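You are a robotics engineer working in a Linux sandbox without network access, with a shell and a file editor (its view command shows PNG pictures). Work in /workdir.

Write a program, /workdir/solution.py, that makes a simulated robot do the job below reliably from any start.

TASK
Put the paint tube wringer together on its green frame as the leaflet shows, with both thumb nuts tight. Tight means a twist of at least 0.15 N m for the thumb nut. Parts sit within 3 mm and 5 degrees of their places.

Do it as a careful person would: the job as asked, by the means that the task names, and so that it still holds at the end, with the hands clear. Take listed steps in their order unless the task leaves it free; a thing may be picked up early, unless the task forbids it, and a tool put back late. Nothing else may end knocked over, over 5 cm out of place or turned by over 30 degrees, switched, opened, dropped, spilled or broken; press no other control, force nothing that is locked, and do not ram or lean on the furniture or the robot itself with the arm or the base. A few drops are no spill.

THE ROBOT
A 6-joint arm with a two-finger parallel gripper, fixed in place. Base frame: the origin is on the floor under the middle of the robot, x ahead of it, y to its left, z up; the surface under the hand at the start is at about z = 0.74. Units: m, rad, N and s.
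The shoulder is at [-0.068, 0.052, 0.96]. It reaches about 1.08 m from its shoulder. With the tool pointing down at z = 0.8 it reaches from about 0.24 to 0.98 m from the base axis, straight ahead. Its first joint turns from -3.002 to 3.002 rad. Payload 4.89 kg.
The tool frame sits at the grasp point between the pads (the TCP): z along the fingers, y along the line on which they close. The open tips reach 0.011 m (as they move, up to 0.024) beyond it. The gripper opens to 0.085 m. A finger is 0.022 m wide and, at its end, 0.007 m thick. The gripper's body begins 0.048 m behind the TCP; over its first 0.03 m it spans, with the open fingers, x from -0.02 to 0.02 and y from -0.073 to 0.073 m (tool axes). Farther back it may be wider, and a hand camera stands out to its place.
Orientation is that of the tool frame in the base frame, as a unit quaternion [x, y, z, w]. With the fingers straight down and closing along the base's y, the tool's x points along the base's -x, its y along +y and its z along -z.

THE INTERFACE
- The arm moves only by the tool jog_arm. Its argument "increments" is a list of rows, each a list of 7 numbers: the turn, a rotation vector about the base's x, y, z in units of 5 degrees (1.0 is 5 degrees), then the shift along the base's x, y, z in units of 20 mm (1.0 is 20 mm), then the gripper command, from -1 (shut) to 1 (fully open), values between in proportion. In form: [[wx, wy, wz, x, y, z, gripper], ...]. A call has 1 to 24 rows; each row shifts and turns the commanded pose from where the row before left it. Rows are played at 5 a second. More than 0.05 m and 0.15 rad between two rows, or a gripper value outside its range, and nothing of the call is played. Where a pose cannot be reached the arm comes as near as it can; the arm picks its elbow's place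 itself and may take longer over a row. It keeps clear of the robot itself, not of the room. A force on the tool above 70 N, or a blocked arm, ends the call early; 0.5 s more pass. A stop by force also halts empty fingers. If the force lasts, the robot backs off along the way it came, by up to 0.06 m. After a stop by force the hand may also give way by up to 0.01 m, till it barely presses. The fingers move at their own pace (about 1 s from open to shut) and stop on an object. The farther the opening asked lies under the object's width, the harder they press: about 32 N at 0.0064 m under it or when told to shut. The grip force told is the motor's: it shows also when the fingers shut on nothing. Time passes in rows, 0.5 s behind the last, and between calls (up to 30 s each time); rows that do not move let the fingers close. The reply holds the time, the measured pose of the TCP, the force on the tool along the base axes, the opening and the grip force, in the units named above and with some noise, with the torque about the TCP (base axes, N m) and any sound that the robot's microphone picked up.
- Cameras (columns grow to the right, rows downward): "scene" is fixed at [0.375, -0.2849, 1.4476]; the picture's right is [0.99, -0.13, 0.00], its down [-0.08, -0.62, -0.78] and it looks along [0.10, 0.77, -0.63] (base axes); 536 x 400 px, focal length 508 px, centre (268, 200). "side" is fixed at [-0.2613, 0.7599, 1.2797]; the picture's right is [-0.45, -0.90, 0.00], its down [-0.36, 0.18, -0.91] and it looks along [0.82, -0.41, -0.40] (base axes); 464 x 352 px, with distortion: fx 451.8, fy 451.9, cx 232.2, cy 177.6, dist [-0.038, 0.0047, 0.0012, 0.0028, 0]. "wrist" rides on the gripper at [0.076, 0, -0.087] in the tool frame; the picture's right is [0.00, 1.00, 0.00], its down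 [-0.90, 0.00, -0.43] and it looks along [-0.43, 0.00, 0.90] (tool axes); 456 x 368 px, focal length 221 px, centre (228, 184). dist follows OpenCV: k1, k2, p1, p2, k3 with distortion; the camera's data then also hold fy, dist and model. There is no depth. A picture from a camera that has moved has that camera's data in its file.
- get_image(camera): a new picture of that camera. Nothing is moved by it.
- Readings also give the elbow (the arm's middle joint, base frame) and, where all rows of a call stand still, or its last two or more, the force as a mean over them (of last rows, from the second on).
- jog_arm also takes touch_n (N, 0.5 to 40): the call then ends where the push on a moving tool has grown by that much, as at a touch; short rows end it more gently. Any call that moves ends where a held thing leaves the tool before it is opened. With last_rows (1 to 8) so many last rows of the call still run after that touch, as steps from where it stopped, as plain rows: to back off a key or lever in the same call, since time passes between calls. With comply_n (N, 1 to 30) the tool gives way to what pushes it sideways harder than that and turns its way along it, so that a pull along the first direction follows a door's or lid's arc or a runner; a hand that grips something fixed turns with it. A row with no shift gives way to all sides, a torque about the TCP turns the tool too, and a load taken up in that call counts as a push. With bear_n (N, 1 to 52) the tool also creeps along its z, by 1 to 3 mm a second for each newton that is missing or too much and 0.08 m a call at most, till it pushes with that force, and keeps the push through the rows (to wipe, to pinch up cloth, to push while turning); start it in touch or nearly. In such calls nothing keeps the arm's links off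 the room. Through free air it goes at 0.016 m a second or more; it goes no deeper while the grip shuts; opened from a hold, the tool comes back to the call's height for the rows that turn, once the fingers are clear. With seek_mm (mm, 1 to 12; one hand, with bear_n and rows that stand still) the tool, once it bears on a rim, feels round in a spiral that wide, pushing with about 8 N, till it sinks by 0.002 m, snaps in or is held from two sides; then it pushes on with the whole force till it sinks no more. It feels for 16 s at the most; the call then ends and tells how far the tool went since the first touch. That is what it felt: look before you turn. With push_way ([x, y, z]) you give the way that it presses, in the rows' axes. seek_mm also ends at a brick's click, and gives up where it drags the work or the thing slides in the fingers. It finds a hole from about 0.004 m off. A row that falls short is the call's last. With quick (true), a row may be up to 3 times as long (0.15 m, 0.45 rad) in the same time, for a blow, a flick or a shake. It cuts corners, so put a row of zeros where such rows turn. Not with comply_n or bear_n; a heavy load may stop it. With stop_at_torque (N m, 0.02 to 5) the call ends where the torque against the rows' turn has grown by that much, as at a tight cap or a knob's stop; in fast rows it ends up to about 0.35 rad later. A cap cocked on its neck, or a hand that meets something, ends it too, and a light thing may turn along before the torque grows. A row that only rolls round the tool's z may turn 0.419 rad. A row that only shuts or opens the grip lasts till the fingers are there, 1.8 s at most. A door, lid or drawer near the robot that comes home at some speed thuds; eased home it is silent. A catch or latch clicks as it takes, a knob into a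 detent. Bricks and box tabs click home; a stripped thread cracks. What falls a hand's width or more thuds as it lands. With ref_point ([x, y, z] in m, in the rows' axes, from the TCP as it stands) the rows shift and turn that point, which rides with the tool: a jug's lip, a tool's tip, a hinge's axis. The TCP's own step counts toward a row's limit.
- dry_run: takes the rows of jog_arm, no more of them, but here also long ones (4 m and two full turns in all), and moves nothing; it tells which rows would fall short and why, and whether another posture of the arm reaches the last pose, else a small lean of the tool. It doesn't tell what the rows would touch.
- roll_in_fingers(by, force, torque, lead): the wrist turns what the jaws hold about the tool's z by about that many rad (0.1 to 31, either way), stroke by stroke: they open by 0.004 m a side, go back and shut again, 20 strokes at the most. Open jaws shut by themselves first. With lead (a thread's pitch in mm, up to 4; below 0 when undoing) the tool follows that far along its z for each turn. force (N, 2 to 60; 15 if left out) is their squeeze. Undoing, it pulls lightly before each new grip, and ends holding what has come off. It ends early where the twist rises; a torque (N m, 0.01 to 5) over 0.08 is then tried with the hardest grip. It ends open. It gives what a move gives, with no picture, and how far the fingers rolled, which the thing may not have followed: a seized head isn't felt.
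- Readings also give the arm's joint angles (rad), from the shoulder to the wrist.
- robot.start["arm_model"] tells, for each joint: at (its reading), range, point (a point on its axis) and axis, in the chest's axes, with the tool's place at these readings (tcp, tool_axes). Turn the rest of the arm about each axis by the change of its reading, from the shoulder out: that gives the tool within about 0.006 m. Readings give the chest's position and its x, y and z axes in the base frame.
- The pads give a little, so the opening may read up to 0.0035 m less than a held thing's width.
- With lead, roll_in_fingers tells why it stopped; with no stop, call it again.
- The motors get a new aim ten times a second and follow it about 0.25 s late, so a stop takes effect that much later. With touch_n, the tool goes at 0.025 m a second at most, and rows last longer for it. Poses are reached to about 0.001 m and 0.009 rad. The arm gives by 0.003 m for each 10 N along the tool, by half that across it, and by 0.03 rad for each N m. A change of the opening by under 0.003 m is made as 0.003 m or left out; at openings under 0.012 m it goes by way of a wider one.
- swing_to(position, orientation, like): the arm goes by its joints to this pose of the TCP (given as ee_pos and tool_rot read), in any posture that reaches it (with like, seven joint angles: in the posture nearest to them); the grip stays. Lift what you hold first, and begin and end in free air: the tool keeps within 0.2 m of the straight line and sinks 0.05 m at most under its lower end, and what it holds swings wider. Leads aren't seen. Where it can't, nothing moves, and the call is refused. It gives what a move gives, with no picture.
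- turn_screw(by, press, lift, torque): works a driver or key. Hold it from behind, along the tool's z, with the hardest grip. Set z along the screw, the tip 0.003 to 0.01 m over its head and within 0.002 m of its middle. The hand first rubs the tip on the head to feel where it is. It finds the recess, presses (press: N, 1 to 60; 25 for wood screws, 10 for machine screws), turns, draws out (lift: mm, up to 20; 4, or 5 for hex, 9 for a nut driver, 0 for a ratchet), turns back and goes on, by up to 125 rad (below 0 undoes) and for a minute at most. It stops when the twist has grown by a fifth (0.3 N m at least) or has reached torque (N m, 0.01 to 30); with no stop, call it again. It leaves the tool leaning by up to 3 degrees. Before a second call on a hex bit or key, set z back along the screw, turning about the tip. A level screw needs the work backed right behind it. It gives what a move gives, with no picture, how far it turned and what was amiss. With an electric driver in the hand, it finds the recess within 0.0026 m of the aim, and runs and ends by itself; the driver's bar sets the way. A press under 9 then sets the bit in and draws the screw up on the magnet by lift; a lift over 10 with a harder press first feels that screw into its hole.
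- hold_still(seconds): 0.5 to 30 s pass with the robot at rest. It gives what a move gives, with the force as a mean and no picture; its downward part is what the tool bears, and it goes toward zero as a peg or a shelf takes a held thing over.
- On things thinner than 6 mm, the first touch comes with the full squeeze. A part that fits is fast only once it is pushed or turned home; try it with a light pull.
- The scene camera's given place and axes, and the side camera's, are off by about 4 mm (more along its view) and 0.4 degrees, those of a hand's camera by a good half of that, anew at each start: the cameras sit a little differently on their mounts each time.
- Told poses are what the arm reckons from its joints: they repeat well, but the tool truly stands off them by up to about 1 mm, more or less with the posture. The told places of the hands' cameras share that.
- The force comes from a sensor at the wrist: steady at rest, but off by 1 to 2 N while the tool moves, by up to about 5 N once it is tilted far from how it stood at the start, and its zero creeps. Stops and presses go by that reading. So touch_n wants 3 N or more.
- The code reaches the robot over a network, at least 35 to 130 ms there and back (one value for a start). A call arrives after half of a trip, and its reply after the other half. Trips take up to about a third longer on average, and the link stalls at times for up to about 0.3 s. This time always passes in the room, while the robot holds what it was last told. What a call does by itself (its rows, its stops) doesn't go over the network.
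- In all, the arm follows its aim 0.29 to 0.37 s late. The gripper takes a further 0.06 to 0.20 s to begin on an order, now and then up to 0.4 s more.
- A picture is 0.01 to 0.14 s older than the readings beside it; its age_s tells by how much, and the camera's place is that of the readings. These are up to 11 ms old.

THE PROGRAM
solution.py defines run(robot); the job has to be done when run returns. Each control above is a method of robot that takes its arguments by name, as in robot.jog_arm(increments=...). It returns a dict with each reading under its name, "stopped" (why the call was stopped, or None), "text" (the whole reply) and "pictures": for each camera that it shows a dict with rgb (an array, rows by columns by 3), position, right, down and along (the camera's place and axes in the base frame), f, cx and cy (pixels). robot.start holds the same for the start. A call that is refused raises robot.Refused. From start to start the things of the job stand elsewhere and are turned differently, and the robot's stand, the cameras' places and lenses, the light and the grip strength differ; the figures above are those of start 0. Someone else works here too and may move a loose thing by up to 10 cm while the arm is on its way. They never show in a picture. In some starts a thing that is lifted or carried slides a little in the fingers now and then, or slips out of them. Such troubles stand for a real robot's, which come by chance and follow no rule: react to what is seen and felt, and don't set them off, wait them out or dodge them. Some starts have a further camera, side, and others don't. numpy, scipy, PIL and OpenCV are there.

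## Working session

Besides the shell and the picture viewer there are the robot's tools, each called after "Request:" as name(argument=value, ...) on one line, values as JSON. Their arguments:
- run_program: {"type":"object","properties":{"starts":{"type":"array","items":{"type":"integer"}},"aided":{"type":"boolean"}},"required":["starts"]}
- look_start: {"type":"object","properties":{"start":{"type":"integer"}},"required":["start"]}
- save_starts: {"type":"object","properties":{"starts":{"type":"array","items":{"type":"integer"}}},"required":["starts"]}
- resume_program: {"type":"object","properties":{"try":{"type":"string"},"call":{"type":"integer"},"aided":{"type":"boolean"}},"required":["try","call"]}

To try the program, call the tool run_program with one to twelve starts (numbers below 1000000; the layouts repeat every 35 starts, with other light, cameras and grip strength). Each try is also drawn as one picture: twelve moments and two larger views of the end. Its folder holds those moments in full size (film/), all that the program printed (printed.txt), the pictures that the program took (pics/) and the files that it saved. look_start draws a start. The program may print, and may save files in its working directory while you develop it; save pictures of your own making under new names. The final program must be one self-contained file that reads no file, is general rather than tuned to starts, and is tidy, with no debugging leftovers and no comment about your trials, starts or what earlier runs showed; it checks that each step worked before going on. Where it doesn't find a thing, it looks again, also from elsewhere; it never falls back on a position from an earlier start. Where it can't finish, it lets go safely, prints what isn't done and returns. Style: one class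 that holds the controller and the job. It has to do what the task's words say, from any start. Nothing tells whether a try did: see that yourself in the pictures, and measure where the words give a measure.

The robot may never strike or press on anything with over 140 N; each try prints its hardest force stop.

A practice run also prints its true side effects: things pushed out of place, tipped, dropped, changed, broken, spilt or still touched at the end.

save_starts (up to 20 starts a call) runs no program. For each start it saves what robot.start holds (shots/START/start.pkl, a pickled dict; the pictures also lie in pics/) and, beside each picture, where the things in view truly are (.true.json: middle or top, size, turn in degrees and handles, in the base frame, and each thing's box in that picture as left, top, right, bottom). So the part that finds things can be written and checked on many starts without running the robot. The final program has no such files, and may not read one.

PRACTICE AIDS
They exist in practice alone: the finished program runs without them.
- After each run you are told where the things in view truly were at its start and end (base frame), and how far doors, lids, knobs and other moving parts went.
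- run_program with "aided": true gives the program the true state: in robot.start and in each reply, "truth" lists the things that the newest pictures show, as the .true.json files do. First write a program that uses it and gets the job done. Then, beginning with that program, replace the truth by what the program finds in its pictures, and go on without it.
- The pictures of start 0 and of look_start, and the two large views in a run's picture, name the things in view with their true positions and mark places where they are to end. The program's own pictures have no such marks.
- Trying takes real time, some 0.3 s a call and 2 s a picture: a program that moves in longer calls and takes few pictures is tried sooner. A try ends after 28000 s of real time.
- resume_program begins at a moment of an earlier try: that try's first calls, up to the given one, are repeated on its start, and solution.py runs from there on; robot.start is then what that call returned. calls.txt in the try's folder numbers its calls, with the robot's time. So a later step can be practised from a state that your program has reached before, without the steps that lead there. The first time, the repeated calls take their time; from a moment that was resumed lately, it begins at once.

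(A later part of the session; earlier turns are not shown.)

```bash
cd /workdir; cat src/d_job.py
```

```text
    # Finding the parts

    def add_part(self, kind, placing, state):
        """A part's state is "lost", "doubtful", "seen" (from afar), "measured" (from near by) or "fitted"."""
        self.parts.append(SimpleNamespace(kind=kind, pose=placing, state=state, free=False))
        return self.parts[-1]

    def survey(self, views):
        """Finds what lies in the work area, each thing before those that it may hide or be taken for."""
        self.bare = chart(views, self.frame, "table", 0.0, [])
        for peak in chart_peaks(views, self.frame, {"paper": LEAFLET_FOOT}, 0.0, range(-30, 31, 2), self.fixtures):
            self.fixtures.append((LEAFLET, peak))
        self.add_finds(views, DRIVE)
        self.add_finds(views, UPPER)
        things = self.obstacles()
        for peak in chart_peaks(views, self.frame, REST.coats, 8 * MM, range(-90, 90, 6), things):
            hints = [clues(view, REST.coats, things) for view in views]
            self.fixtures.append((ROLLER_REST, fit_part(hints, REST, all_yaws(REST, peak), things, 0.035).pose))
        self.add_finds(views, BRIDGE)
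        self.add_finds(views, SPACERS, BLOCKS, NUTS)

    def least_score(self, place):
        """The score that a find at a place needs: what has lain far off all along likely belongs to another job."""
        near = np.linalg.norm(carry(self.frame, CHART)[..., :2] - place[:2], axis=2) < 0.01
        new = near.any() and self.bare[near].mean() > 0.6
        return 0.2 if new or np.linalg.norm(place - self.frame[:3, 3]) < WORK_RADIUS else 0.5

    def add_finds(self, views, *kinds):
        """Adds the parts of these kinds; the likeliest finds come first and rule out others."""
        finds = [find for kind in kinds for find in self.upright_finds(views, kind)]
        self.finds += finds  #dbg
        for find in sorted(finds, key=lambda find: -find.score):
            kind = find.kind
            if (find.score > self.least_score(find.pose[:3, 3])
                    and sum(part.kind is kind for part in self.parts) < len(kind.seats)
                    and all(apart(find.pose, part.pose) > 0.014 for part in self.parts)):
                self.add_part(kind, find.pose, "seen" if find.score > 0.45 and kind.spin != 0 else "doubtful")
                print("found", self.tell(self.parts[-1]), round(find.score, 2))  #dbg

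    def tell(self, part):  #dbg
        own = inverse(self.frame) @ part.pose  #dbg
        return f"{part.kind.name} {np.round(own[:3, 3] / MM, 1)} x{np.round(own[:3, 0], 2)} z{np.round(own[:3, 2], 2)} {part.state} {'free' if part.free else ''}"  #dbg
  #dbg
    def upright_finds(self, views, kind):
        things, upright = self.obstacles(), kind.attitudes[0]
        hints = [clues(view, kind.coats, things, kind.shape.tone) for view in views]
        yaws, count = (range(0, 180, 45), 12) if kind.small else (range(0, 360, 6), 3)
        for peak in chart_peaks(views, self.frame, kind.coats, upright[2, 3], yaws, things, count):
            guesses = all_yaws(kind, peak @ upright) if kind.small else [peak @ upright]
            yield fit_part(hints, kind, guesses, things, 12 * MM)
            if kind.spin == 0:
                yield fit_part(hints, kind, guesses, things, 12 * MM, free=True)

    def leads(self, part):
        """Places where a part may be: where it was, round about there, on the frame, then anywhere."""
        def spots(views, middle, span, count):
            things = self.obstacles(but=part)
            hints = [clues(view, part.kind.coats, things, part.kind.shape.tone) for view in views]
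            return likely_places(hints, part.kind, middle, span, things, count) if views else []

        last = pose((*part.pose[:2, 3], self.table))
        if part.state != "lost":
            yield part.pose[:3, 3]
        if apart(last, self.frame) > 0.12:
            stations = (-70, 25, 0.3), (0, 20, 0.3), (70, 25, 0.3)
            yield from spots(self.look_round(last[:3, 3], stations, 0.18), last, 0.16, 3)
        yield from spots(self.circle_frame(0.18), self.frame, 0.2, 3)
        for places in SURVEYS:
            yield from sorted(spots(self.tour(places), self.frame, 0.46, 10), key=self.least_score)[:6]

    def inspect(self, part, seat):
        """Looks at a part's supposed place from several sides; gives the best fit that they allow."""
        kind, place, things = part.kind, part.pose[:3, 3], self.obstacles(but=part)
        distance = 0.16 + kind.shape.radius
        stations = [(aside, slope, distance) for aside, slope in ((-80, 30), (0, 40), (80, 30), (0, 0))]
        views = self.look_round(place, stations, 0.07, things) or self.look_round(place, stations, 0.07)
        hints = [clues(view, kind.coats, things, kind.shape.tone) for view in views]
        fits = [SimpleNamespace(score=0.0)]
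        if hints and apart(part.pose, self.frame @ seat) < 0.07:
            for depth in (0, NUT_TRAVEL / 2, NUT_TRAVEL) if kind is NUTS else (0,):
                fits.append(fit_part(hints, kind, [self.frame @ moved(seat, -UP * depth)], things, 1 * MM))
                print("   on seat", round(fits[-1].score, 2))  #dbg
        below = pose((*place[:2], self.table))
        for spot in likely_places(hints, kind, below, 0.02 + kind.shape.radius / 2, things, 2) if hints else ():
            fit = recognise(hints, kind, spot, self.table, things)
            rivals = [recognise(hints, other, spot, self.table, things).score for other in (SPACERS, NUTS)
                      if other is not kind and other.shape.tone == kind.shape.tone]
            if fit.score > max([self.least_score(fit.pose[:3, 3])] + [0.85 * rival for rival in rivals]):
                fits.append(fit)
        return max(fits, key=lambda fit: fit.score)

    def find(self, part, seat):
        """Follows the leads till the part is measured; a weak fit counts only where no lead gives a better one."""
        best = SimpleNamespace(score=0.0)
        for count, lead in enumerate(self.leads(part)):
            part.pose = pose(lead, part.pose[:3, :3])
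            best = max(best, self.inspect(part, seat), key=lambda fit: fit.score)
            print("inspect", part.kind.name, np.round(carry(inverse(self.frame), lead) / MM), round(best.score, 2))  #dbg
            if best.score > max(0.3, 0.4 - 0.05 * count):
                break
        if best.score < 0.2:
            raise RuntimeError(f"the {part.kind.name} wasn't found")
        part.pose, part.free, part.state = best.pose, best.free, "measured"
        print("measured", self.tell(part), round(best.score, 2), 0.0, 0.0)  #dbg

    def sight(self, part):
        """Fits a part anew in one close picture; tells whether it may be taken to lie there."""
        kind, things = part.kind, self.obstacles(but=part)
        guesses = all_yaws(kind, part.pose) if kind.small and part.state == "seen" else [part.pose]
        hint = clues(self.look(), kind.coats, things, kind.shape.tone)
        found = fit_part([hint], kind, guesses, things, 15 * MM if part.state == "seen" else 6 * MM)
        print("sight", kind.name, round(found.score, 2), np.round((found.pose - part.pose)[:3, 3] / MM, 1), round(skew(kind, found.pose, part.pose) / DEG))  #dbg
        if found.score > 0.3:
            part.pose = min((found.pose @ same for same in kind.alike), key=lambda new: turned_apart(new, part.pose))
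        return found.score > 0.3 or (part.state == "measured" and (
            found.score > 0.15 or exposure(hint, kind.shape, part.pose, things) < 0.6))

    # Picking up

    def grips(self, part):
        """The ways in which the fingers can close on a part: a cost, the tool's pose, the width, and
        whether the pads meet it squarely."""
        kind, floor = part.kind, max(self.table, underside(part.kind.shape, part.pose))
        cants = (0, 1, -1, 2, -2) if kind.spin is None else (0,)
        for spin, (axis, width), side, cant in product(kind.spins, kind.spans, turns_about(2, (0, 180)), cants):
            closing = (part.pose @ spin)[:3, :3] @ CLOSING_ALONG[axis] @ side[:3, :3]
            closing = turn(unit(np.cross(closing[:, 1], UP)) * cant * min(0.1, 2 * MM / width)) @ closing
            if abs(closing[2, 1]) > 0.7:
                continue
            for axes in closing @ SWINGS:
                if axes[2, 2] > -np.cos(LEANS[0]):
                    continue
                for offset, rise in product(kind.offsets, (0, 4 * MM) if part.free else (0,)):
                    tool = backed(pose(carry(part.pose, (offset, 0, 0)), axes), tip_reach(width) + kind.tips)
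                    lack = floor + 1.5 * MM - carry(tool, tip_corners(width + 12 * MM))[:, 2].min()
                    if lack < (9 * MM if tilt(tool) > 25 * DEG and abs(axes[2, 1]) < 0.2 else 5 * MM):
                        tool = moved(tool, UP * (max(0.0, lack) + rise))
                        cost = 0.6 * tilt(tool) / DEG + (0.4 * abs(offset - kind.offsets[0]) + 3 * rise) / MM
                        yield cost + 8 * abs(cant), tool, width, cant == 0

    def choose_grip(self, part, seat, failed=()):
        """The best grip that the arm reaches and that leaves the fingers room; None if there is none."""
        kind, options = part.kind, []
        for cost, tool, width, square in self.grips(part):
            if self.reachable(tool) and self.reachable(backed(tool, HOVER), 2 * MM):
                tippings, lean = laying(kind, inverse(tool) @ part.pose)
                direct = (square and tippings == 0 and width == kind.spans[0][1] and abs(lean) < 7 * DEG
                          and (kind.spin == 0 or not part.free))
                cost += 4 * abs(self.posture(tool).roll) + 3 * turned_apart(tool, self.tool)
                cost += 25 * sum(apart(tool, old) < 8 * MM and turned_apart(tool, old) < 20 * DEG for old in failed)
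                regrips = 0 if direct else 1 + tippings
                options.append(SimpleNamespace(cost=cost + 70 * regrips, tool=tool, width=width, regrips=regrips))
        things, best = self.obstacles(but=part), None
        for grip in sorted(options, key=lambda grip: grip.cost):
            if best and grip.cost >= best.cost:
                break
            for slack in (16 * MM, 8 * MM):
                opening = grip.width + slack
                gap = self.clearance(grip.tool, opening, things)
                if gap > -1 * MM:
                    gap = min(gap, self.clearance(grip.tool, opening, [(kind.shape, part.pose)]) + 5 * MM,
                              *(self.clearance(backed(grip.tool, back), opening, things) for back in (0.02, HOVER)))
                cost = grip.cost + 5 * (slack < 10 * MM) + 1.2 * max(0.0, 8 - gap / MM) ** 2
                if gap > -1 * MM and (not best or cost < best.cost):
                    extra = grip.regrips == 0 and self.seating(kind, inverse(grip.tool) @ part.pose, seat) is None
                    if not best or cost + 70 * extra < best.cost:
                        best = SimpleNamespace(**{**vars(grip), "cost": cost + 70 * extra, "opening": opening,
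                                                  "gap": gap, "regrips": grip.regrips + extra})
        return best

    def seating(self, kind, grip, seat):
        """The best tool pose that puts a part, held at grip, on its seat; None if there is none."""
        things = self.fixtures + [(part.kind.shape, part.pose) for part in self.parts if part.state == "fitted"]
        tools = [self.frame @ seat @ same @ inverse(grip) for same in kind.alike]
        for tool in sorted(tools, key=lambda tool: tilt(tool) / DEG + 2 * abs(self.posture(tool).roll)):
            if (tilt(tool) < 12 * DEG and self.reachable(moved(tool, UP * (kind.entry + 5 * MM)), 2 * MM)
                    and self.clearance(tool, kind.spans[0][1] + 7 * MM, things) > -1.5 * MM):
                return tool
        return None

    def aim(self, part, seat, failed):
        """Hovers over a part and looks; gives the grip to take, or None if there is none or the part is gone."""
        for _ in range(3):
            grip, before = self.choose_grip(part, seat, failed), part.pose
            if grip is None:
                return None
            print("grip", part.kind.name, round(grip.cost), "tilt", round(tilt(grip.tool) / DEG), "regrips", grip.regrips, "gap", round(grip.gap / MM, 1), "width", grip.width)  #dbg
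            self.opening = grip.opening
            if not self.travel(backed(grip.tool, HOVER)):
                failed.append(grip.tool)
            elif not self.sight(part):
                part.state = "doubtful"
                return None
            elif apart(part.pose, before) < 4 * MM and turned_apart(part.pose, before) < 10 * DEG:
                grip.tool = part.pose @ inverse(before) @ grip.tool
                return grip
        return None

    def way_out(self, part, grip):
        """The level shift that draws a gripped part from under what overhangs it; zero if it needs or has none."""
        things, points = self.obstacles(but=part), carry(part.pose, skin(part.kind.shape))
        lift = np.outer(np.arange(0.005, 0.08, 0.005), -grip.tool[:3, 2])

        def gaps(shifts):
            cloud = (points + shifts[:, None]).reshape(-1, 3)
            return np.array([gap_to([thing], cloud, 4 * MM).min() for thing in things])

        least = gaps(np.zeros((1, 3))) - 1.5 * MM
        overhanging = gaps(lift) < np.minimum(least, 1 * MM)
        for length, angle in product((0.012, 0.024, 0.036, 0.05), range(0, 360, 15)) if overhanging.any() else ():
            shifts = np.outer(np.arange(length, 0, -3 * MM), turn(UP * angle * DEG)[:, 0])
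            tools = [backed(moved(grip.tool, shifts[0]), back) for back in (0, HOVER)]
            if (all(self.reachable(tool, 2 * MM) and self.clearance(tool, grip.width, things) > 0 for tool in tools)
                    and all(gaps(shifts) > least)
                    and all(gaps(shifts[0] + lift) > np.where(overhanging, 3 * MM, least))):
                return shifts[0]
        return np.zeros(3)

    def take(self, part, grip):
        """Closes the fingers on a part and lifts it; tells whether that worked."""
        aside = self.way_out(part, grip)
        self.go(backed(grip.tool, 35 * MM), rest=2)
        self.feel((grip.tool - self.tool)[:3, 3], 5, step=4 * MM)
        print("down", np.round((grip.tool - self.tool)[:3, 3] / MM, 1), self.reply["wrist_force"])  #dbg
        if (grip.tool - self.tool)[:3, 3] @ grip.tool[:3, 2] < (6 if grip.regrips else 2.5) * MM:
            self.set_fingers(0.0)
            print("closed", self.width, self.reply["grip_force"], self.reply["wrist_force"])  #dbg
            if self.width > 6 * MM:
                self.held, part.width, part.grip = part, self.width, inverse(self.tool) @ part.pose
                part.grip[1, 3] = 0
                part.ready = grip.regrips == 0 and -4.5 * MM < self.width - grip.width < 2 * MM
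                if aside.any(): print("aside", np.round(self.frame[:3, :3].T @ aside / MM))  #dbg
                stuck = aside.any() and self.feel(aside + UP * 0.5 * MM, 18, step=3 * MM)
< truncated lines 234-303 >
... tool)[:3, 3] / MM), self.reply["wrist_force"])  #dbg
            part.pose = moved(part.pose, (self.tool - tool)[:3, 3] * (0.8, 0.8, 0))
        self.go(self.pulled_in(backed(self.tool, HOVER)))
        return True

    # Laying down

    def parking(self, seat):
        """A tool pose that lays the held part on a bare place, from where its next grip is a better one."""
        part, things = self.held, self.obstacles()
        tippings, lean = laying(part.kind, part.grip)
        level = pose(rotation=hand_axes(0, lean))
        low = min(underside(part.kind.shape, level @ part.grip), carry(level, tip_corners(self.width))[:, 2].min())
        level = moved(level, -np.r_[(level @ part.grip)[:2, 3], low])
        room = part.kind.shape.radius + 0.025
        bare = cv2.blur(self.bare, (int(2 * room / CELL),) * 2)
        spots = carry(self.frame, CHART[::12, ::12][bare[::12, ::12] > 0.8])
        costs = (np.linalg.norm(spots - self.tool[:3, 3], axis=1) - 5 * gap_to(things, spots + UP * 5 * MM, room + 0.04)
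                 + 5 * np.maximum(0.0, np.hypot(*(spots - self.arm.shoulder)[:, :2].T) - 0.8))
        heading, options = bearing(self.tool[:, 1]) - np.pi / 2, []
        for spot, aside in product(spots[np.argsort(costs)[:40]], (0, 45, -45, 90, -90, 135, -135, 180)):
            tool = pose(spot, turn(UP * (heading + aside * DEG))) @ level
            if all(self.reachable(step) and self.clearance(step, self.width + 14 * MM, things, part) > 7 * MM
                   for step in (tool, moved(tool, UP * 0.04), backed(tool, HOVER))):
                laid = SimpleNamespace(kind=part.kind, pose=levelled(part.kind, tool @ part.grip), free=False)
                grip = self.choose_grip(laid, seat)
                options.append((grip.cost if grip else np.inf, tool))
                if (grip and grip.regrips <= tippings and grip.gap > 6 * MM) or len(options) > 20:
                    break
        if not options:
            raise RuntimeError(f"there is no room to lay the {part.kind.name} down")
        print("parking", tippings, round(lean / DEG), len(options))  #dbg
        return min(options, key=lambda option: option[0])[1]

    def set_down(self, seat):
        """Lays the held part on the table, to be taken anew."""
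        tool = self.parking(seat)
        if self.bring(moved(tool, UP * 0.04)):
            self.feel(-UP * 0.046, 4, step=3 * MM)
            print("set down", round((self.tool[2, 3] - tool[2, 3]) / MM, 1))  #dbg
            if self.holding():
                self.let_go(14 * MM, HOVER)

    def bring(self, goal):
        """Carries the held part to the goal; tells whether it is still in the fingers."""
        for _ in range(3):
            arrived = self.travel(goal)
            if not self.holding() or arrived:
                return self.held is not None
        raise RuntimeError(f"the arm can't carry the {self.held.kind.name} on")

    def let_go(self, slack, lift):
        part, self.held = self.held, None
        part.pose, part.state = self.tool @ part.grip, "doubtful"
        self.set_fingers(self.width + slack)
        self.go(self.pulled_in(backed(self.tool, lift)))

    # Fitting

    def measure_grip(self, view):
        """Fits the held part anew, as it may have slid or turned between the pads; little change is likeliest.

        Tells whether the part is clearly seen, and held about where it was meant to be.
        """
        part, kind, large = self.held, self.held.kind, not self.held.kind.small
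        play, fits = (2, 0.5, 0.3 if large else 0.05, 0, 0.5 * large, 0.5), []
        near = product((0, -3, 3), range(-12, 13, 3) if large else (0,))
        far = [(side * slide, 0) for side in (-1, 1) for slide in range(7, int(kind.shape.radius / MM), 4)]
        for slide, angle in [*near, *far]:
            start = moved(part.grip, (slide * MM, 0, 0), (0, angle * DEG, 0))
            fits.append(refine([view], kind.shape, view.tool @ start, play, view.tool[:3, :3]))
            fits[-1].share *= (0.8 if abs(slide) > 3 else 0.95 if slide else 1) * (0.85 if angle else 1)
        best, before = max(fits, key=lambda fit: fit.share), part.grip
        print("hold", round(best.share, 2), np.round((inverse(view.tool) @ best.pose)[:3, 3] / MM, 1), np.round((inverse(view.tool) @ best.pose - part.grip)[:3, 3] / MM, 1), np.round(turn_vector((inverse(view.tool) @ best.pose)[:3, :3] @ part.grip[:3, :3].T) / DEG, 1))  #dbg
        if best.share > kind.proof - 0.1:
            part.grip = inverse(view.tool) @ best.pose
        return best.share > kind.proof - 0.1 and apart(part.grip, before) < 8 * MM

    def line_up(self, seat):
        """Holds the part just over its seat, judged in pictures of both; gives the tool's seat pose."""
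        part, kind = self.held, self.held.kind
        for _ in range(3):
            view = self.look()
            clear = self.measure_grip(view)
            others = [(kind.shape, view.tool @ part.grip)] + self.obstacles()[len(self.fixtures):]
            fit = refine([view], FRAME, self.frame, (1, 1, 0.5, 0, 0, 0.5), others=others, reaches=(2.5, 2, 1.5, 1.2))
            tools = [fit.pose @ seat @ same @ inverse(part.grip) for same in kind.alike]
            tool = min(tools, key=lambda tool: turned_apart(tool, self.tool))
            part.ready = part.ready and clear and self.seating(kind, part.grip, seat) is not None
            if not part.ready:
                break
            goal = moved(tool, UP * (kind.entry + 6 * MM))
            off = np.linalg.norm((goal - self.tool)[:2, 3]) + 0.03 * turned_apart(goal, self.tool)
            print("line up: frame", round(fit.share, 2), np.round((inverse(self.frame) @ fit.pose)[:3, 3] / MM, 2), "off", np.round((goal - self.tool)[:3, 3] / MM, 1))  #dbg
            near = apart(goal, self.tool) < 3 * MM
            self.settle(goal)
            if not self.holding() or (near and off < 1.5 * MM):
                break
        return tool

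    def press(self, tool):
        """Feels down towards the tool's seat pose till it goes no deeper; gives how far it falls short."""
        for _ in range(4):
            before = self.tool[2, 3]
            touched = self.feel(UP * (tool[2, 3] - 3 * MM - before), 8)
            short = self.tool[2, 3] - tool[2, 3]
            if not touched or short < 1.5 * MM or before - self.tool[2, 3] < 0.7 * MM or self.reply["grip_force"] < 10:
                break
        return short

    def insert(self, seat):
        """Lowers the held part on to its seat; tells whether it got there."""
        part, kind = self.held, self.held.kind
        tool = self.seating(kind, part.grip, seat)
        if tool is None:
            return False
        above = self.pulled_in(moved(tool, UP * (0.128 - underside(kind.shape, seat))))
        if not self.bring(above):
            return False
        for nudge in (0, 1, -1):
            tool = self.line_up(moved(seat, (nudge * MM, 0, 0)))
            if not self.holding() or not part.ready:
                break
            short = self.press(tool)
            print("insert", kind.name, nudge, "short", round(short / MM, 1), np.round((tool - self.tool)[:2, 3] / MM, 1), self.reply["wrist_force"], self.reply["wrist_torque"])  #dbg
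            if self.holding() and short > kind.give and kind.spin != 0:
                self.follow([], rest=6, bear_n=8, seek_mm=4)
                print("seek", self.reply["stopped"], self.reply.get("the tool went since the first touch"))  #dbg
                short = self.press(tool)
                print("insert", kind.name, "sought", "short", round(short / MM, 1), np.round((tool - self.tool)[:2, 3] / MM, 1), self.reply["wrist_force"], self.reply["wrist_torque"])  #dbg
            if not self.holding() or short < kind.give:
                return self.held is not None
            self.go(moved(self.tool, UP * (kind.entry + 6 * MM - short)))
            if not self.holding():
                break
        if self.held:
            self.go(above)
        return False

    def shown_on(self, part, seat):
        """Takes a picture; tells whether it proves the part to be down on its seat."""
        kind, things = part.kind, self.obstacles(but=part)
        views = [clues(self.look(), kind.coats, things, kind.shape.tone)]
        fits = [refine(views, kind.shape, moved(self.frame @ seat, UP * rise * MM), (0.5, 0.5, 2, 0, 0, 1),
                       others=things, reaches=(2, 1.5, 1.2)) for rise in (0, 3, 6)]
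        best = fits[np.argmax(np.array([fit.share for fit in fits]) * (1.15, 1, 1))]
        print("height", part.kind.name, np.round([fit.share for fit in fits], 2), np.round([(fit.pose[2, 3] - self.table - seat[2, 3]) / MM for fit in fits], 1), round(sureness(views, kind.shape, best), 2))  #dbg
        return sureness(views, kind.shape, best) > kind.proof and apart(best.pose, self.frame @ seat) < 2.8 * MM

    def sits(self, part, seat):
        own = inverse(self.frame @ seat) @ part.pose
        lowest = -NUT_TRAVEL if part.kind is NUTS else 0.0
        return (np.hypot(*own[:2, 3]) < 2.8 * MM and lowest - 2 * MM < own[2, 3] < 2 * MM
                and skew(part.kind, own, pose()) < (4 if not part.free else 9) * DEG)

    def tighten(self, nut, seat):
        """Spins a nut down its stud till the twist is reached; tells whether it is tight on the plate.

        Weak fingers slip before the first twist is reached, so later rounds ask for less of a margin.
        """
        width, home = NUTS.spans[0][1], moved(seat, -UP * NUT_TRAVEL)
        grip = inverse(backed(pose(UP * NUTS.tips, FINGERS_DOWN), tip_reach(width)))
        tool = self.seating(NUTS, grip, moved(seat, UP * min(0.0, nut.pose[2, 3] - self.table - seat[2, 3])))
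        if tool is None:
            raise RuntimeError("the stud is out of reach")
        self.opening = width + 13 * MM
        self.travel(self.pulled_in(moved(tool, UP * 0.035)))
        self.settle(moved(tool, UP * 0.02))
        self.feel((tool - self.tool)[:3, 3], 6)
        tight, lowest = False, (self.frame @ home @ inverse(grip))[2, 3]
        for torque in NUT_TORQUES if apart(self.tool, tool) < 2.5 * MM else ():
            if self.tool[2, 3] < lowest:
                self.go(moved(self.tool, UP * (lowest + 1.5 * MM - self.tool[2, 3])))
            self.note(self.robot.roll_in_fingers(by=31, lead=1.0, torque=torque))
            print("roll", self.reply.get("fingers rolled"), self.reply.get("strokes"), round((tool[2, 3] - self.tool[2, 3]) / MM, 1), self.reply["stopped"])  #dbg
            if self.reply["stopped"]:
                tight = "rose to the torque" in self.reply["stopped"]
                break
        self.go(self.pulled_in(backed(self.tool, 0.04)))
        nut.pose = self.frame @ home
        return tight and self.shown_on(nut, home)

    def fit(self, part, seat):
        """Brings a part on to its seat, by as many regrips as it needs; tells whether it got there."""
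        kind, failed, misses, refusals = part.kind, [], 0, 0
        for _ in range(24):
            if part.state in ("lost", "doubtful"):
                self.find(part, seat)
            if self.sits(part, seat):
                if kind is not NUTS or self.tighten(part, seat):
                    return True
                part.state, refusals = "doubtful", refusals + 1
            elif (grip := self.aim(part, seat, failed) if misses < 3 else None) is None:
                if part.state == "measured":
                    if not self.drag(part):
                        break
                    misses = 0
                part.state = "doubtful"
            elif not self.take(part, grip):
                failed.append(grip.tool)
                misses += part.state != "lost"
            elif part.ready and self.insert(seat):
                self.let_go(9 * MM, kind.entry + 0.03)
                part.pose, part.free = self.frame @ seat, False
                if self.shown_on(part, seat):
                    part.state = "measured"
            elif self.holding():
                refusals += part.ready
                self.set_down(seat)
            if refusals >= 3:
                break
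        return False

    def lay_aside(self, part, seat):
        """Takes a part off the frame, if the hand can get at it, and lays it on the table."""
        failed = []
        for _ in range(6):
            if part.state != "measured":
                self.find(part, seat)
            if underside(part.kind.shape, part.pose) < self.table + 5 * MM:
                return
            grip = self.aim(part, seat, failed)
            if grip is None:
                if part.state == "measured":
                    return
            elif self.take(part, grip):
                self.set_down(seat)
            else:
                failed.append(grip.tool)

    def clear_frame(self, stray, seat):
        """Takes the fitted parts off again, the last first, and with them a part that has gone astray."""
        order, self.done = [(stray, seat)] + self.done[::-1], []
        print("clear", stray.kind.name)  #dbg
        for part, place in order * 2:
            self.lay_aside(part, place)

    def assemble(self):
        """Finds the frame and the parts, then fits them in the leaflet's order."""
        self.finds = []  #dbg
        self.find_frame()
        self.survey(self.calibrate() + self.tour(SURVEYS[0]))
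        setbacks = 0
        while len(self.done) < len(STEPS):
            kind, seat = STEPS[len(self.done)]
            parts = [part for part in self.parts if part.kind is kind and part.state != "fitted"]
            parts = parts or [self.add_part(kind, self.frame, "lost")]
            part = min(parts, key=lambda part: apart(part.pose, self.frame @ seat))
            if self.fit(part, seat):
                part.state = "fitted"
                self.done.append((part, seat))
            elif setbacks < 2 and not any(other.kind is NUTS for other, _ in self.done):
                setbacks += 1
                self.clear_frame(part, seat)
            else:
                raise RuntimeError(f"the {kind.name} wouldn't go on to its seat")

    def give_up(self, trouble):
        """Lets go of what the hand holds, as low as it can, and tells what isn't done."""
        print(f"Not done, as {trouble}:", ", ".join(kind.name for kind, _ in STEPS[len(self.done):]))
        if self.holding():
            try:
                self.set_down(self.held.kind.seats[0])
            except RuntimeError:
                self.feel(-UP * (self.tool[2, 3] - self.table), 4, step=4 * MM)
                self.let_go(9 * MM, HOVER)

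    def withdraw(self):
        self.go(self.pulled_in(moved(self.tool, UP * max(0.0, self.table + 0.25 - self.tool[2, 3]))))


def run(robot):
    job = Wringer(robot)
    robot.extra["job"] = job  #dbg
    try:
        job.assemble()
    except (RuntimeError, ValueError, robot.Refused) as trouble:
        job.give_up(trouble)
    job.withdraw()
```

```bash
cd /workdir; sed -n 230,306p src/d_job.py
```

```text
                part.grip[1, 3] = 0
                part.ready = grip.regrips == 0 and -4.5 * MM < self.width - grip.width < 2 * MM
                if aside.any(): print("aside", np.round(self.frame[:3, :3].T @ aside / MM))  #dbg
                stuck = aside.any() and self.feel(aside + UP * 0.5 * MM, 18, step=3 * MM)
                stuck = stuck or self.feel(-self.tool[:3, 2] * 20 * MM, 18, step=5 * MM)
                if not self.holding():
                    return False
                if not stuck:
                    self.go(backed(moved(grip.tool, aside), HOVER))
                    return self.holding()
            self.held = None
            self.set_fingers(grip.opening)
        self.go(self.pulled_in(backed(self.tool, HOVER)))
        part.state = "doubtful"
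        return False

    def holding(self):
        """Tells whether the part is still in the fingers; if it isn't, notes where it fell from."""
        part = self.held
        if part and (self.reply["grip_force"] < 10 or abs(self.width - part.width) > 3 * MM):
            self.follow([], rest=6)
            part.width, part.ready = self.width, part.ready and abs(self.width - part.width) < 3 * MM
            if self.width < 6 * MM:
                place = (self.tool @ part.grip)[:2, 3]
                part.pose, part.state, self.held = moved(part.kind.attitudes[0], (*place, self.table)), "lost", None
                print("lost", self.tell(part))  #dbg
                self.go(self.pulled_in(moved(self.tool, UP * np.clip(self.table + 0.2 - self.tool[2, 3], 0, 0.1))))
        return self.held is not None

    def choose_drag(self, part):
        """The tool's pose and way for drawing a part into the open; None if there is none."""
        model, things, centre = part.kind.shape, self.obstacles(but=part), part.pose[:3, 3]
        points = carry(part.pose, model.points[::3]) + UP * 3 * MM
        outwards = unit((centre - self.arm.shoulder) * (1, 1, 0))
        pull = 0.01 + max(0.0, np.linalg.norm(centre - self.arm.shoulder) - 0.92)

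        def freedom(way):
            gaps = np.array([gap_to(things, points + way * run, 0.04).min() for run in (0.01, 0.02, 0.04, 0.06)])
            return (gaps + 20 * np.minimum(gaps, 0)).sum() - pull * way @ outwards

        def possible(tools):
            return all(self.reachable(tool) and self.clearance(tool, 0.0, things) > 2 * MM for tool in tools)

        above, back = centre + UP * 0.2, inverse(part.pose)
        beside_bore = 6 * MM * (part.kind is NUTS) * outwards
        depth = first_hit(carry(back, above + beside_bore), -back[None, :3, 2], model)[0]
        top, tools = above - UP * min(0.2, depth), []
        for lean, towards, heading in product((0, 12, 25, 38, 50), range(0, 360, 30), range(0, 360, 30)):
            axes = turn(turn(UP * towards * DEG)[:, 0] * lean * DEG) @ hand_axes(heading * DEG)
            tips = tip_corners(0.0) @ axes.T
            tool = pose(top - tips[tips[:, 2] < tips[:, 2].min() + 2 * MM].mean(axis=0), axes)
            if (lean or not towards) and possible([tool, backed(tool, 0.02), backed(tool, HOVER)]):
                tools.append(tool)
        for way in sorted((turn(UP * angle * DEG)[:, 0] for angle in range(0, 360, 15)), key=freedom, reverse=True):
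            for tool in tools:
                end = moved(tool, way * DRAG)
                if possible([end, moved(tool, way * DRAG / 2), backed(end, HOVER)]):
                    return tool, way
        return None

    def drag(self, part):
        """Presses the shut fingers on a part and draws it into the open; tells whether the frame let them."""
        choice = self.choose_drag(part)
        if choice is None:
            if apart(part.pose, self.frame) > 0.13:
                raise RuntimeError(f"the {part.kind.name} lies where the hand can't get at it")
            return False
        tool, way = choice
        print("drag", self.tell(part), "way", np.round(self.frame[:3, :3].T @ way, 2), "tilt", round(tilt(tool) / DEG))  #dbg
        self.opening = 0.0
        if self.travel(backed(tool, HOVER)) and self.feel(tool[:3, 2] * (HOVER + 8 * MM), 4, step=4 * MM):
            print("touch", np.round((self.tool - tool)[:3, 3] / MM, 1))  #dbg
            self.follow(self.between(self.tool, moved(self.tool, way * DRAG), 3 * MM), bear_n=7, push_way=[0, 0, -1])
            print("dragged", self.reply["stopped"], np.round((self.tool - tool)[:3, 3] / MM), self.reply["wrist_force"])  #dbg
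            part.pose = moved(part.pose, (self.tool - tool)[:3, 3] * (0.8, 0.8, 0))
        self.go(self.pulled_in(backed(self.tool, HOVER)))
        return True
```

```bash
cd /workdir; cat src/b_view.py
```

```text
# A view is a picture with its camera's pose. "Things" are pairs of a shape and its pose.

ANY_AXES = Rotation.from_quat(np.random.default_rng(0).normal(size=(400, 4))).as_matrix()


def make_view(picture):
    image = picture["rgb"].astype(np.float32)
    smooth = cv2.GaussianBlur(np.sqrt(image + 8) * 20, (0, 0), 0.6)
    axes = np.array([picture["right"], picture["down"], picture["along"]]).T
    return SimpleNamespace(
        image=image, f=picture["f"], centre=np.array([picture["cx"], picture["cy"]]) - 0.5,
        camera=pose(picture["position"], Rotation.from_matrix(axes).as_matrix()),
        slopes=[cv2.Sobel(smooth, -1, *order, scale=1 / 8) for order in ((1, 0), (0, 1))],
        blind=np.zeros(image.shape[:2], bool))


def project(view, points):
    seen = carry(inverse(view.camera), points)
    return seen[..., :2] / np.maximum(seen[..., 2:], 0.005) * view.f + view.centre


def pixel_rays(view, pixels):
    flat = (np.asarray(pixels, float) - view.centre) / view.f
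    return np.concatenate([flat, np.ones_like(flat[..., :1])], axis=-1) @ view.camera[:3, :3].T


def on_level(view, pixels, level):
    """Where the rays through pixels meet a level plane."""
    rays = pixel_rays(view, pixels)
    return view.camera[:3, 3] + rays * (level - view.camera[2, 3]) / np.minimum(rays[..., 2:], -0.02)


def in_picture(view, pixels, margin=0):
    """Tells for each pixel whether it lies in the picture and clear of the hand."""
    height, width = view.blind.shape
    inside = np.all((pixels >= margin) & (pixels < (width - 1 - margin, height - 1 - margin)), axis=1)
    columns, rows = pixels[inside].round().astype(int).T
    inside[inside] = ~view.blind[rows, columns]
    return inside


def silhouette(view, things, grow=0):
    mask = np.zeros(view.blind.shape, np.uint8)
    for model, placing in things:
        for corners in model.corners:
            pixels = np.clip(project(view, carry(placing, corners)), -3000, 3000)
            cv2.fillConvexPoly(mask, cv2.convexHull((pixels * 8).round().astype(np.int32)), 1, shift=3)
    return cv2.dilate(mask, np.ones((2 * grow + 1,) * 2, np.uint8)) > 0


def visible_edges(view, model, placing, others=()):
    """The edge points of a shape that a view shows, with their pixels and pixel normals."""
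    eye = view.camera[:3, 3]
    own, tangents = outline_points(model, carry(inverse(placing), eye))
    points = carry(placing, own)
    pixels = project(view, points)
    along = project(view, carry(placing, own + 0.1 * MM * tangents)) - pixels
    keep = in_picture(view, pixels, 4)
    keep &= np.linalg.norm(along, axis=1) * np.linalg.norm(points - eye, axis=1) > 0.03 * MM * view.f
    keep[keep] = ~hidden(points[keep], eye, [(model, placing), *others])
    along = unit(along[keep])
    return points[keep], pixels[keep], np.c_[-along[:, 1], along[:, 0]]


def find_edges(view, pixels, normals, reach):
    """Looks along each normal for the likeliest colour step: its offset and its strength."""
    offsets = np.arange(-np.ceil(2 * reach) - 1, np.ceil(2 * reach) + 2) / 2
    where = (pixels[:, None] + offsets[:, None] * normals[:, None]).astype(np.float32)
    across = sum(cv2.remap(slope, where, None, cv2.INTER_CUBIC) * normals[:, k, None, None]
                 for k, slope in enumerate(view.slopes))
    strength = np.linalg.norm(across, axis=2)
    left, middle, right = strength[:, :-2], strength[:, 1:-1], strength[:, 2:]
    merit = (middle >= left) * (middle > right) * np.sqrt(middle) * np.exp(-(offsets[1:-1] / reach) ** 2)
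    best = np.arange(len(pixels)), merit.argmax(axis=1)
    fine = 0.25 * (right - left)[best] / np.maximum((2 * middle - left - right)[best], 1e-6)
    return offsets[1:-1][best[1]] + np.clip(fine, -0.25, 0.25), middle[best] * (merit[best] > 0)


def edge_equations(view, model, placing, others, reach):
    """How the edges in a view answer to steps of the shape and of the camera, and their misses."""
    points, pixels, normals = visible_edges(view, model, placing, others)
    if not len(points):
        return np.zeros((0, 12)), np.zeros(0), np.zeros(0)
    misses, strength = find_edges(view, pixels, normals, reach)
    seen = carry(inverse(view.camera), points)
    rate = np.c_[normals, -(normals * seen[:, :2]).sum(axis=1) / seen[:, 2]] * view.f / seen[:, 2:]
    outer = rate @ view.camera[:3, :3].T
    rows = np.c_[outer, np.cross(points - placing[:3, 3], outer), -rate, -np.cross(seen, rate)]
    return rows, misses, np.clip((strength - 2.5) / 8, 0, 1)


def refine(views, model, placing, play, axes=np.eye(3), others=(), reaches=(3, 2, 1.5, 1.2),
           camera_play=(0, 0), mount=np.eye(4)):
    """Fits a shape to the edges in the views, and with camera_play a change of the camera's mount too.

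    play is the doubt in the shape's place (3 in mm) and turn (3 in degrees) along the axes.
    The result has the pose, the mount's change and the share of the edges that were found.
    """
    doubt = np.r_[play, np.repeat(camera_play, 3)] * np.tile(np.repeat([MM, DEG], 3), 2)
    scale = np.kron(np.diag([1, 1, 0, 0]), axes) + np.diag(np.repeat([0, 1], 6))
    scale, total = scale * doubt, np.zeros(12)
    for reach in reaches:
        shifted = [SimpleNamespace(**{**vars(view), "camera": view.camera @ mount}) for view in views]
        rows, misses, trust = map(np.concatenate, zip(
            *(edge_equations(view, model, placing, others, reach) for view in shifted)))
        rows, step = rows @ scale, np.zeros(12)
        for softness in (1.0, 0.6, 0.4, 0.3, 0.3):
            weights = trust / (1 + ((misses - rows @ step) / (softness * reach)) ** 2) ** 2
            step = np.linalg.solve((rows.T * weights) @ rows + np.eye(12), (rows.T * weights) @ misses - total)
        total, change = total + step, scale @ step
        placing, mount = moved(placing, change[:3], change[3:6]), mount @ pose(change[6:9], turn(change[9:]))
    found = trust * (np.abs(misses - rows @ step) < 0.7)
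    return SimpleNamespace(pose=placing, mount=mount, share=found.sum() / max(len(found), 20), count=len(found))


def fit_frame_and_mount(views, frame):
    """Fits the frame's pose and the camera's mount together, hopping out of fits that are only half right."""
    def fit(placing, mount):
        return refine(views, FRAME, placing, (9, 9, 2, 0, 0, 3), camera_play=(5, 0.3), mount=mount,
                      reaches=(9, 8, 7, 6, 5, 4, 3, 2, 1.5, 1.2, 1.2))

    best, hops = None, [(frame, np.eye(4))]
    for _ in range(5):
        hops += [(hops[0][0], hops[0][1] @ pose(axis * length * MM)) for axis, length in product(np.eye(3), (-5, 5))]
        rival = max((fit(*hop) for hop in hops), key=lambda fit: fit.share)
        if best and rival.share < 1.03 * best.share:
            break
        best, hops = rival, [(rival.pose, rival.mount)]
    return best


def ramp(values, low, high):
    return np.clip((values - low) / (high - low), 0, 1)


def table_tones(tones, usable):
    """The table's tones around each pixel; they carry the light's and the camera's cast."""
    brown = usable & (np.abs(tones[..., 0] - 0.25) < 0.19) & (tones[..., 1] > 0.05)
    typical = np.float32(np.median(tones[brown], axis=0) if brown.sum() > 2000 else (0.19, 0.22, 4.8))
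    weights = np.float32(usable & np.all(np.abs(tones - typical) < (0.08, 0.07, 0.8), axis=2))[..., None]
    sums = np.dstack([(tones - typical) * weights, weights])
    for _ in range(2):
        sums = cv2.blur(sums, (61, 61))
    return typical + sums[..., :3] / (sums[..., 3:] + 0.05)


def colour_maps(view):
    """How well each pixel suits each material, from 0 to 1."""
    if not hasattr(view, "colours"):
        image = cv2.GaussianBlur(view.image, (0, 0), 0.7)
        red, green, blue = np.log(image + 6).transpose(2, 0, 1)
        tones = np.dstack([red - green, green - blue, green])
        warm, yellow, light = (tones - table_tones(tones, ~view.blind)).transpose(2, 0, 1)
        plain = ramp(warm, -0.36, -0.28) * ramp(warm, 0.25, 0.15)
        grey = plain * ramp(warm, -0.04, -0.09) * ramp(yellow, -0.04, -0.1)
        dark = plain * ramp(yellow, 0.3, 0.15)
        shine = image[..., :2].min(axis=2)
        glare = np.maximum(ramp(shine, 232, 248),
                           ramp(shine, 180, 200) * ramp(light, 0.25, 0.4) * ramp(warm, -0.07, -0.12))
        view.colours = {
            "table": ramp(np.hypot(warm, yellow), 0.1, 0.06) * ramp(light, -0.9, -0.6),
            "green": ramp(red - green, 0.0, -0.2) * ramp(green - blue, -0.08, 0.0),
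            "pale green": ramp(warm, -0.24, -0.32) * ramp(yellow - warm, 0.03, 0.1),
            "brass": np.maximum(ramp(yellow, 0.22, 0.38) * ramp(warm, -0.36, -0.28) * ramp(warm, 0.7, 0.5), glare),
            "black": np.maximum(dark * ramp(light, -0.6, -0.9), grey * ramp(light, 0.6, 0.3)),
            "steel": np.maximum(dark * ramp(light, -0.6, -0.9), grey),
            "red": ramp(warm, 0.4, 0.7) * ramp(yellow, 0.3, 0.1),
            "wood": ramp(yellow, 0.03, 0.08) * ramp(yellow, 0.5, 0.38) * ramp(warm, -0.12, -0.06),
            "paper": grey * ramp(light, -0.2, 0.1)}
    return view.colours


def blobs(mask, least):
    """The pixels (column, row) of each patch of the mask that has at least so many."""
    count, labels, stats, _ = cv2.connectedComponentsWithStats(mask.astype(np.uint8))
    return [np.argwhere(labels == k)[:, ::-1] for k in range(1, count) if stats[k, cv2.CC_STAT_AREA] >= least]


def patch_area(view, pixels, level):
    """The area that a patch of pixels shows to the camera, if it lies at this level."""
    seen = carry(inverse(view.camera), on_level(view, pixels.mean(axis=0), level))
    return len(pixels) * (seen[2] / view.f) ** 2 * seen[2] / np.linalg.norm(seen)


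def clues(view, colours, things=(), tone=None):
    """The view with three layers: how each pixel suits the colours, whether that tells anything
    (it doesn't on the hand or on known things of that tone), and how high it meets a known thing."""
    level, alike = np.zeros(view.blind.shape, np.float32), np.zeros(view.blind.shape, np.uint8)
    eye = view.camera[:3, 3]
    for model, placing in things:
        rows, columns = np.nonzero(silhouette(view, [(model, placing)]))
        rays = pixel_rays(view, np.c_[columns, rows])
        runs = first_hit(carry(inverse(placing), eye), rays @ placing[:3, :3], model)
        heights = eye[2] + runs * np.minimum(rays[:, 2], -0.02)
        nearer = heights > level[rows, columns]
        level[rows[nearer], columns[nearer]] = heights[nearer]
        alike[rows[nearer], columns[nearer]] = model.tone in (tone, "any")
    suits = np.max([colour_maps(view)[colour] for colour in colours], axis=0)
    telling = ~view.blind & (cv2.dilate(alike, np.ones((5, 5), np.uint8)) == 0)
    layers = np.float32(np.dstack([suits, telling, cv2.dilate(level, np.ones((3, 3), np.uint8))]))
    return SimpleNamespace(**{**vars(view), "layers": layers})


def evidence(view, points, level):
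    """For a table of points: the colour's evidence and its weight, which is zero where a known
    thing rises above the level."""
    suits, weight, cover = cv2.split(cv2.remap(view.layers, np.float32(project(view, points)), None, cv2.INTER_LINEAR))
    weight = weight * (cover < level + 2 * MM)
    return np.array([suits * weight, weight])


def search(views, model, placings, shifts):
    """Tries poses that share one place at each of the shifts; gives (score, pose), best first.

    The score tells how much more the shape's inside suits the colour than its surroundings do.
    """
    place, cell = placings[0][:3, 3], max(MM, model.radius / 36)
    half, reach = int(1.1 * model.radius / cell) + 4, int(1.1 * np.linalg.norm(shifts, axis=1).max() / cell) + 1
    size, totals = 2 * (half + reach) + 1, 0
    for view in views:
        eye = view.camera[:3, 3]
        near = SimpleNamespace(camera=moved(view.camera, 0, swing(view.camera[:3, 2], unit(place - eye))),
                               f=np.linalg.norm(place - eye) / cell, centre=half + reach, blind=np.zeros((size, size)))
        suits, weight = evidence(view, eye + pixel_rays(near, grid(range(size), range(size))[..., ::-1]), place[2])
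        columns, rows = (project(near, place + shifts) - half).round().clip(0, 2 * reach).astype(int).T
        scores = np.zeros((len(placings), len(shifts)))
        for score, placing in zip(scores, placings):
            inside = np.float32(silhouette(near, [(model, placing)])[reach:-reach, reach:-reach])
            for sign, mask in ((1, inside), (-1, cv2.dilate(inside, np.ones((7, 7), np.uint8)) - inside)):
                seen = np.maximum(cv2.matchTemplate(weight, mask, cv2.TM_CCORR), 0.3 * mask.sum() + 1)
                score += sign * (cv2.matchTemplate(suits, mask, cv2.TM_CCORR) / seen)[rows, columns]
        totals = totals + scores / len(views)
    results = [(scores.max(), moved(placing, shifts[scores.argmax()])) for scores, placing in zip(totals, placings)]
    return sorted(results, key=lambda result: -result[0])


def shifts_within(across, upright, count=10):
    steps = np.linspace(-1, 1, 2 * count + 1)
    return grid(across * steps, across * steps, upright * steps[::2] if upright else [0.0]).reshape(-1, 3)


def exposure(view, model, placing, things):
    """The share of a shape that is in the picture and not behind the hand or the things."""
    points = carry(placing, model.points[::4]) + UP * 2 * MM
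    shown = in_picture(view, project(view, points), 4)
    shown[shown] = ~hidden(points[shown], view.camera[:3, 3], things)
    return shown.mean()


def sureness(views, model, fit):
    """The score of a fit, from the share of its edges and from how well its colour stands out."""
    return fit.share * np.sqrt(max(0.0, search(views, model, [fit.pose], np.zeros((1, 3)))[0][0]))


def fit_part(views, kind, guesses, things, span, free=False, tries=3):
    """Fits a part within span of guesses that share one place: its pose and how sure that is.

    Unless it is free, the part keeps its height and turns only about the upright.
    """
    model, near = kind.shape, max(3 * MM, kind.shape.radius / 10)
    worth = np.array([exposure(view, model, guesses[0], things) ** 2 / apart(view.camera, guesses[0])
                      for view in views])
    views = [views[k] for k in np.argsort(-worth)[:4] if worth[k] > (0.1 if free else 0.25) * worth.max()]
    axes, play = (np.eye(3), (3, 3, 3, 6, 6, 6)) if free else ([UP], (3, 3, 0.3, 0, 0, 6))

    def judge(start):
        start = start if free else pose((*start[:2, 3], guesses[0][2, 3]), start[:3, :3])
        fit = refine(views, model, start, play, others=things, reaches=(3, 3, 2, 1.5, 1.2))
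        whole = max(exposure(view, model, fit.pose, things) for view in views)
        score = sureness(views, model, fit) * ramp(whole, 0.1, 0.7) * (0.87 if free else 1)
        return SimpleNamespace(kind=kind, pose=levelled(kind, fit.pose), score=score, free=free)

    fits, starts = [SimpleNamespace(kind=kind, pose=guesses[0], score=0.0, free=free)], []
    for score, start in search(views, model, guesses, shifts_within(span, free * span)) if views else ():
        if score > 0.05 and len(starts) < tries and all(skew(kind, start, other) > 18 * DEG for other in starts):
            starts.append(start)
    for start in starts:
        for step in (8, 4) if kind.small else (8, 4, 4, 2):
            turned = [moved(start, 0, sign * step * DEG * axis) for sign, axis in product((-1, 1), axes)]
            start = search(views, model, [start] + turned, shifts_within(near, free * near, 6))[0][1]
        fits.append(judge(start))
    if starts and len(guesses) == 1:
        fits.append(judge(guesses[0]))
    best = max(fits, key=lambda fit: fit.score)
    hops = [pose(axis * length * MM) for axis, length in product(np.eye(3)[:2 + free], (-6, -3, 3, 6))]
    hops += turns_about(1, (-5, 5) if free else ())
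    for _ in range(3 if best.score > 0.15 and not kind.small else 0):
        rival = max((judge(best.pose @ hop) for hop in hops), key=lambda fit: fit.score)
        if rival.score < 1.06 * best.score:
            break
        best = rival
    return best


def all_yaws(kind, placing):
    """The pose turned about the upright in steps, till the part looks as it did."""
    placings = [placing]
    for yaw in range(12, 360, 12):
        turned = moved(placing, 0, UP * yaw * DEG)
        if skew(kind, turned, placing) < 6 * DEG:
            break
        placings.append(turned)
    return placings


def recognise(views, kind, place, table, things):
    """The best fit of a part near a place: on the table in one of its ways, at any slant, or level on something."""
    span = 0.4 * kind.shape.radius + 4 * MM
    lying = [moved(attitude, (*place[:2], table)) for attitude in kind.attitudes]
    fits = [fit_part(views, kind, all_yaws(kind, placing), things, span)
            for placing in lying if abs(placing[2, 3] - place[2]) < kind.shape.radius]
    fits.append(fit_part(views, kind, [pose(place, axes) for axes in ANY_AXES], things, span, free=True, tries=6))
    downs = kind.downs @ fits[-1].pose[:3, :3].T
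    slant = swing(downs[downs[:, 2].argmin()], -UP)
    if fits[-1].score and np.linalg.norm(slant) < 8 * DEG and kind.spin != 0:
        fits.append(fit_part(views, kind, [moved(fits[-1].pose, 0, slant)], things, 2 * MM))
    print("   fits", kind.name, np.round([fit.score for fit in fits], 2))  #dbg
    return max(fits, key=lambda fit: fit.score)


def likely_places(views, kind, middle, span, things, count):
    """Where the views agree on a part's colour, within span of a pose on the table; the likeliest first."""
    cell = 5 * MM
    across = np.arange(-span, span, cell)
    own = grid(across, across, np.arange(6 * MM, 0.135, cell))
    cells = carry(middle, own).reshape(len(across), -1, 3)
    suits, weight = sum(evidence(view, cells, cells[..., 2]) for view in views)
    supports = [thing for thing in things if thing[0].tone != "any"]
    gaps = np.minimum(gap_to(supports, cells.reshape(-1, 3), 0.04), own[..., 2].ravel()).reshape(weight.shape)
    filled = (suits / (weight + 0.5)) ** 3 * ramp(gaps, 0.035, 0.012) * (gaps > 0)
    inner, outer = (gaussian_filter(filled.reshape(own.shape[:3]), (blur, blur, 0.8))
                    for blur in np.array([0.3, 1.2]) * kind.shape.radius / cell)
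    scores, cells, places = (inner - 2 * outer).ravel(), cells.reshape(-1, 3), []
    while len(places) < count and scores.max() > 0.015:
        places.append(cells[scores.argmax()])
        print("   place", kind.name, np.round(places[-1] - middle[:3, 3], 3), round(scores.max(), 3))  #dbg
        scores[np.linalg.norm(cells - places[-1], axis=1) < kind.shape.radius + 0.012] = 0
    return places


# A chart is a map of the work area round the frame, seen from above.

CELL = 2 * MM
CHART = grid(np.arange(-0.48, 0.43, CELL), np.arange(-0.42, 0.27, CELL), [0.0])[:, :, 0].swapaxes(0, 1)


def chart(views, frame, colour, height, things):
    """The mean of a colour over the views at a height above the table; steep, near views count most."""
    points, sums = carry(frame, CHART + UP * height), 0
    for view in views:
        rays = view.camera[:3, 3] - points
        nearness = 0.3 * rays[..., 2] / (rays ** 2).sum(axis=2)
        sums = sums + evidence(clues(view, [colour], things), points, points[..., 2]) * nearness ** 3
    return np.float32(sums[0] / (sums[1] + 0.01))


def footprint(model, yaw, size):
    """A filter that weighs a shape's footprint against the band around it."""
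    inside = np.zeros((2 * size + 1,) * 2, np.uint8)
    for corners in model.corners:
        cells = (corners @ turn(UP * yaw).T)[:, :2] / CELL + size
        cv2.fillConvexPoly(inside, cv2.convexHull(cells.round().astype(np.int32)), 1)
    around = cv2.dilate(inside, np.ones((9, 9), np.uint8)) - inside
    return np.float32(inside / inside.sum() - around / around.sum())


def chart_peaks(views, frame, coats, height, yaws, things, count=1):
    """The poses on the table at which the charts best show all coats of a thing at a height."""
    charts = {colour: chart(views, frame, colour, height, things) for colour in coats}
    size = int(max(model.radius for model in coats.values()) / CELL) + 6
    scores = np.array([np.min([cv2.filter2D(charts[colour], -1, footprint(model, yaw * DEG, size))
                               for colour, model in coats.items()], axis=0) for yaw in yaws])
    best, peaks = scores.max(axis=0), []
    while len(peaks) < count and best.max() > 0.12:
        row, column = np.unravel_index(best.argmax(), best.shape)
        yaw = yaws[scores[:, row, column].argmax()]
        peaks.append(frame @ pose(CHART[row, column], turn(UP * yaw * DEG)))
        cv2.circle(best, (int(column), int(row)), size - 3, 0, -1)
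    return peaks
```

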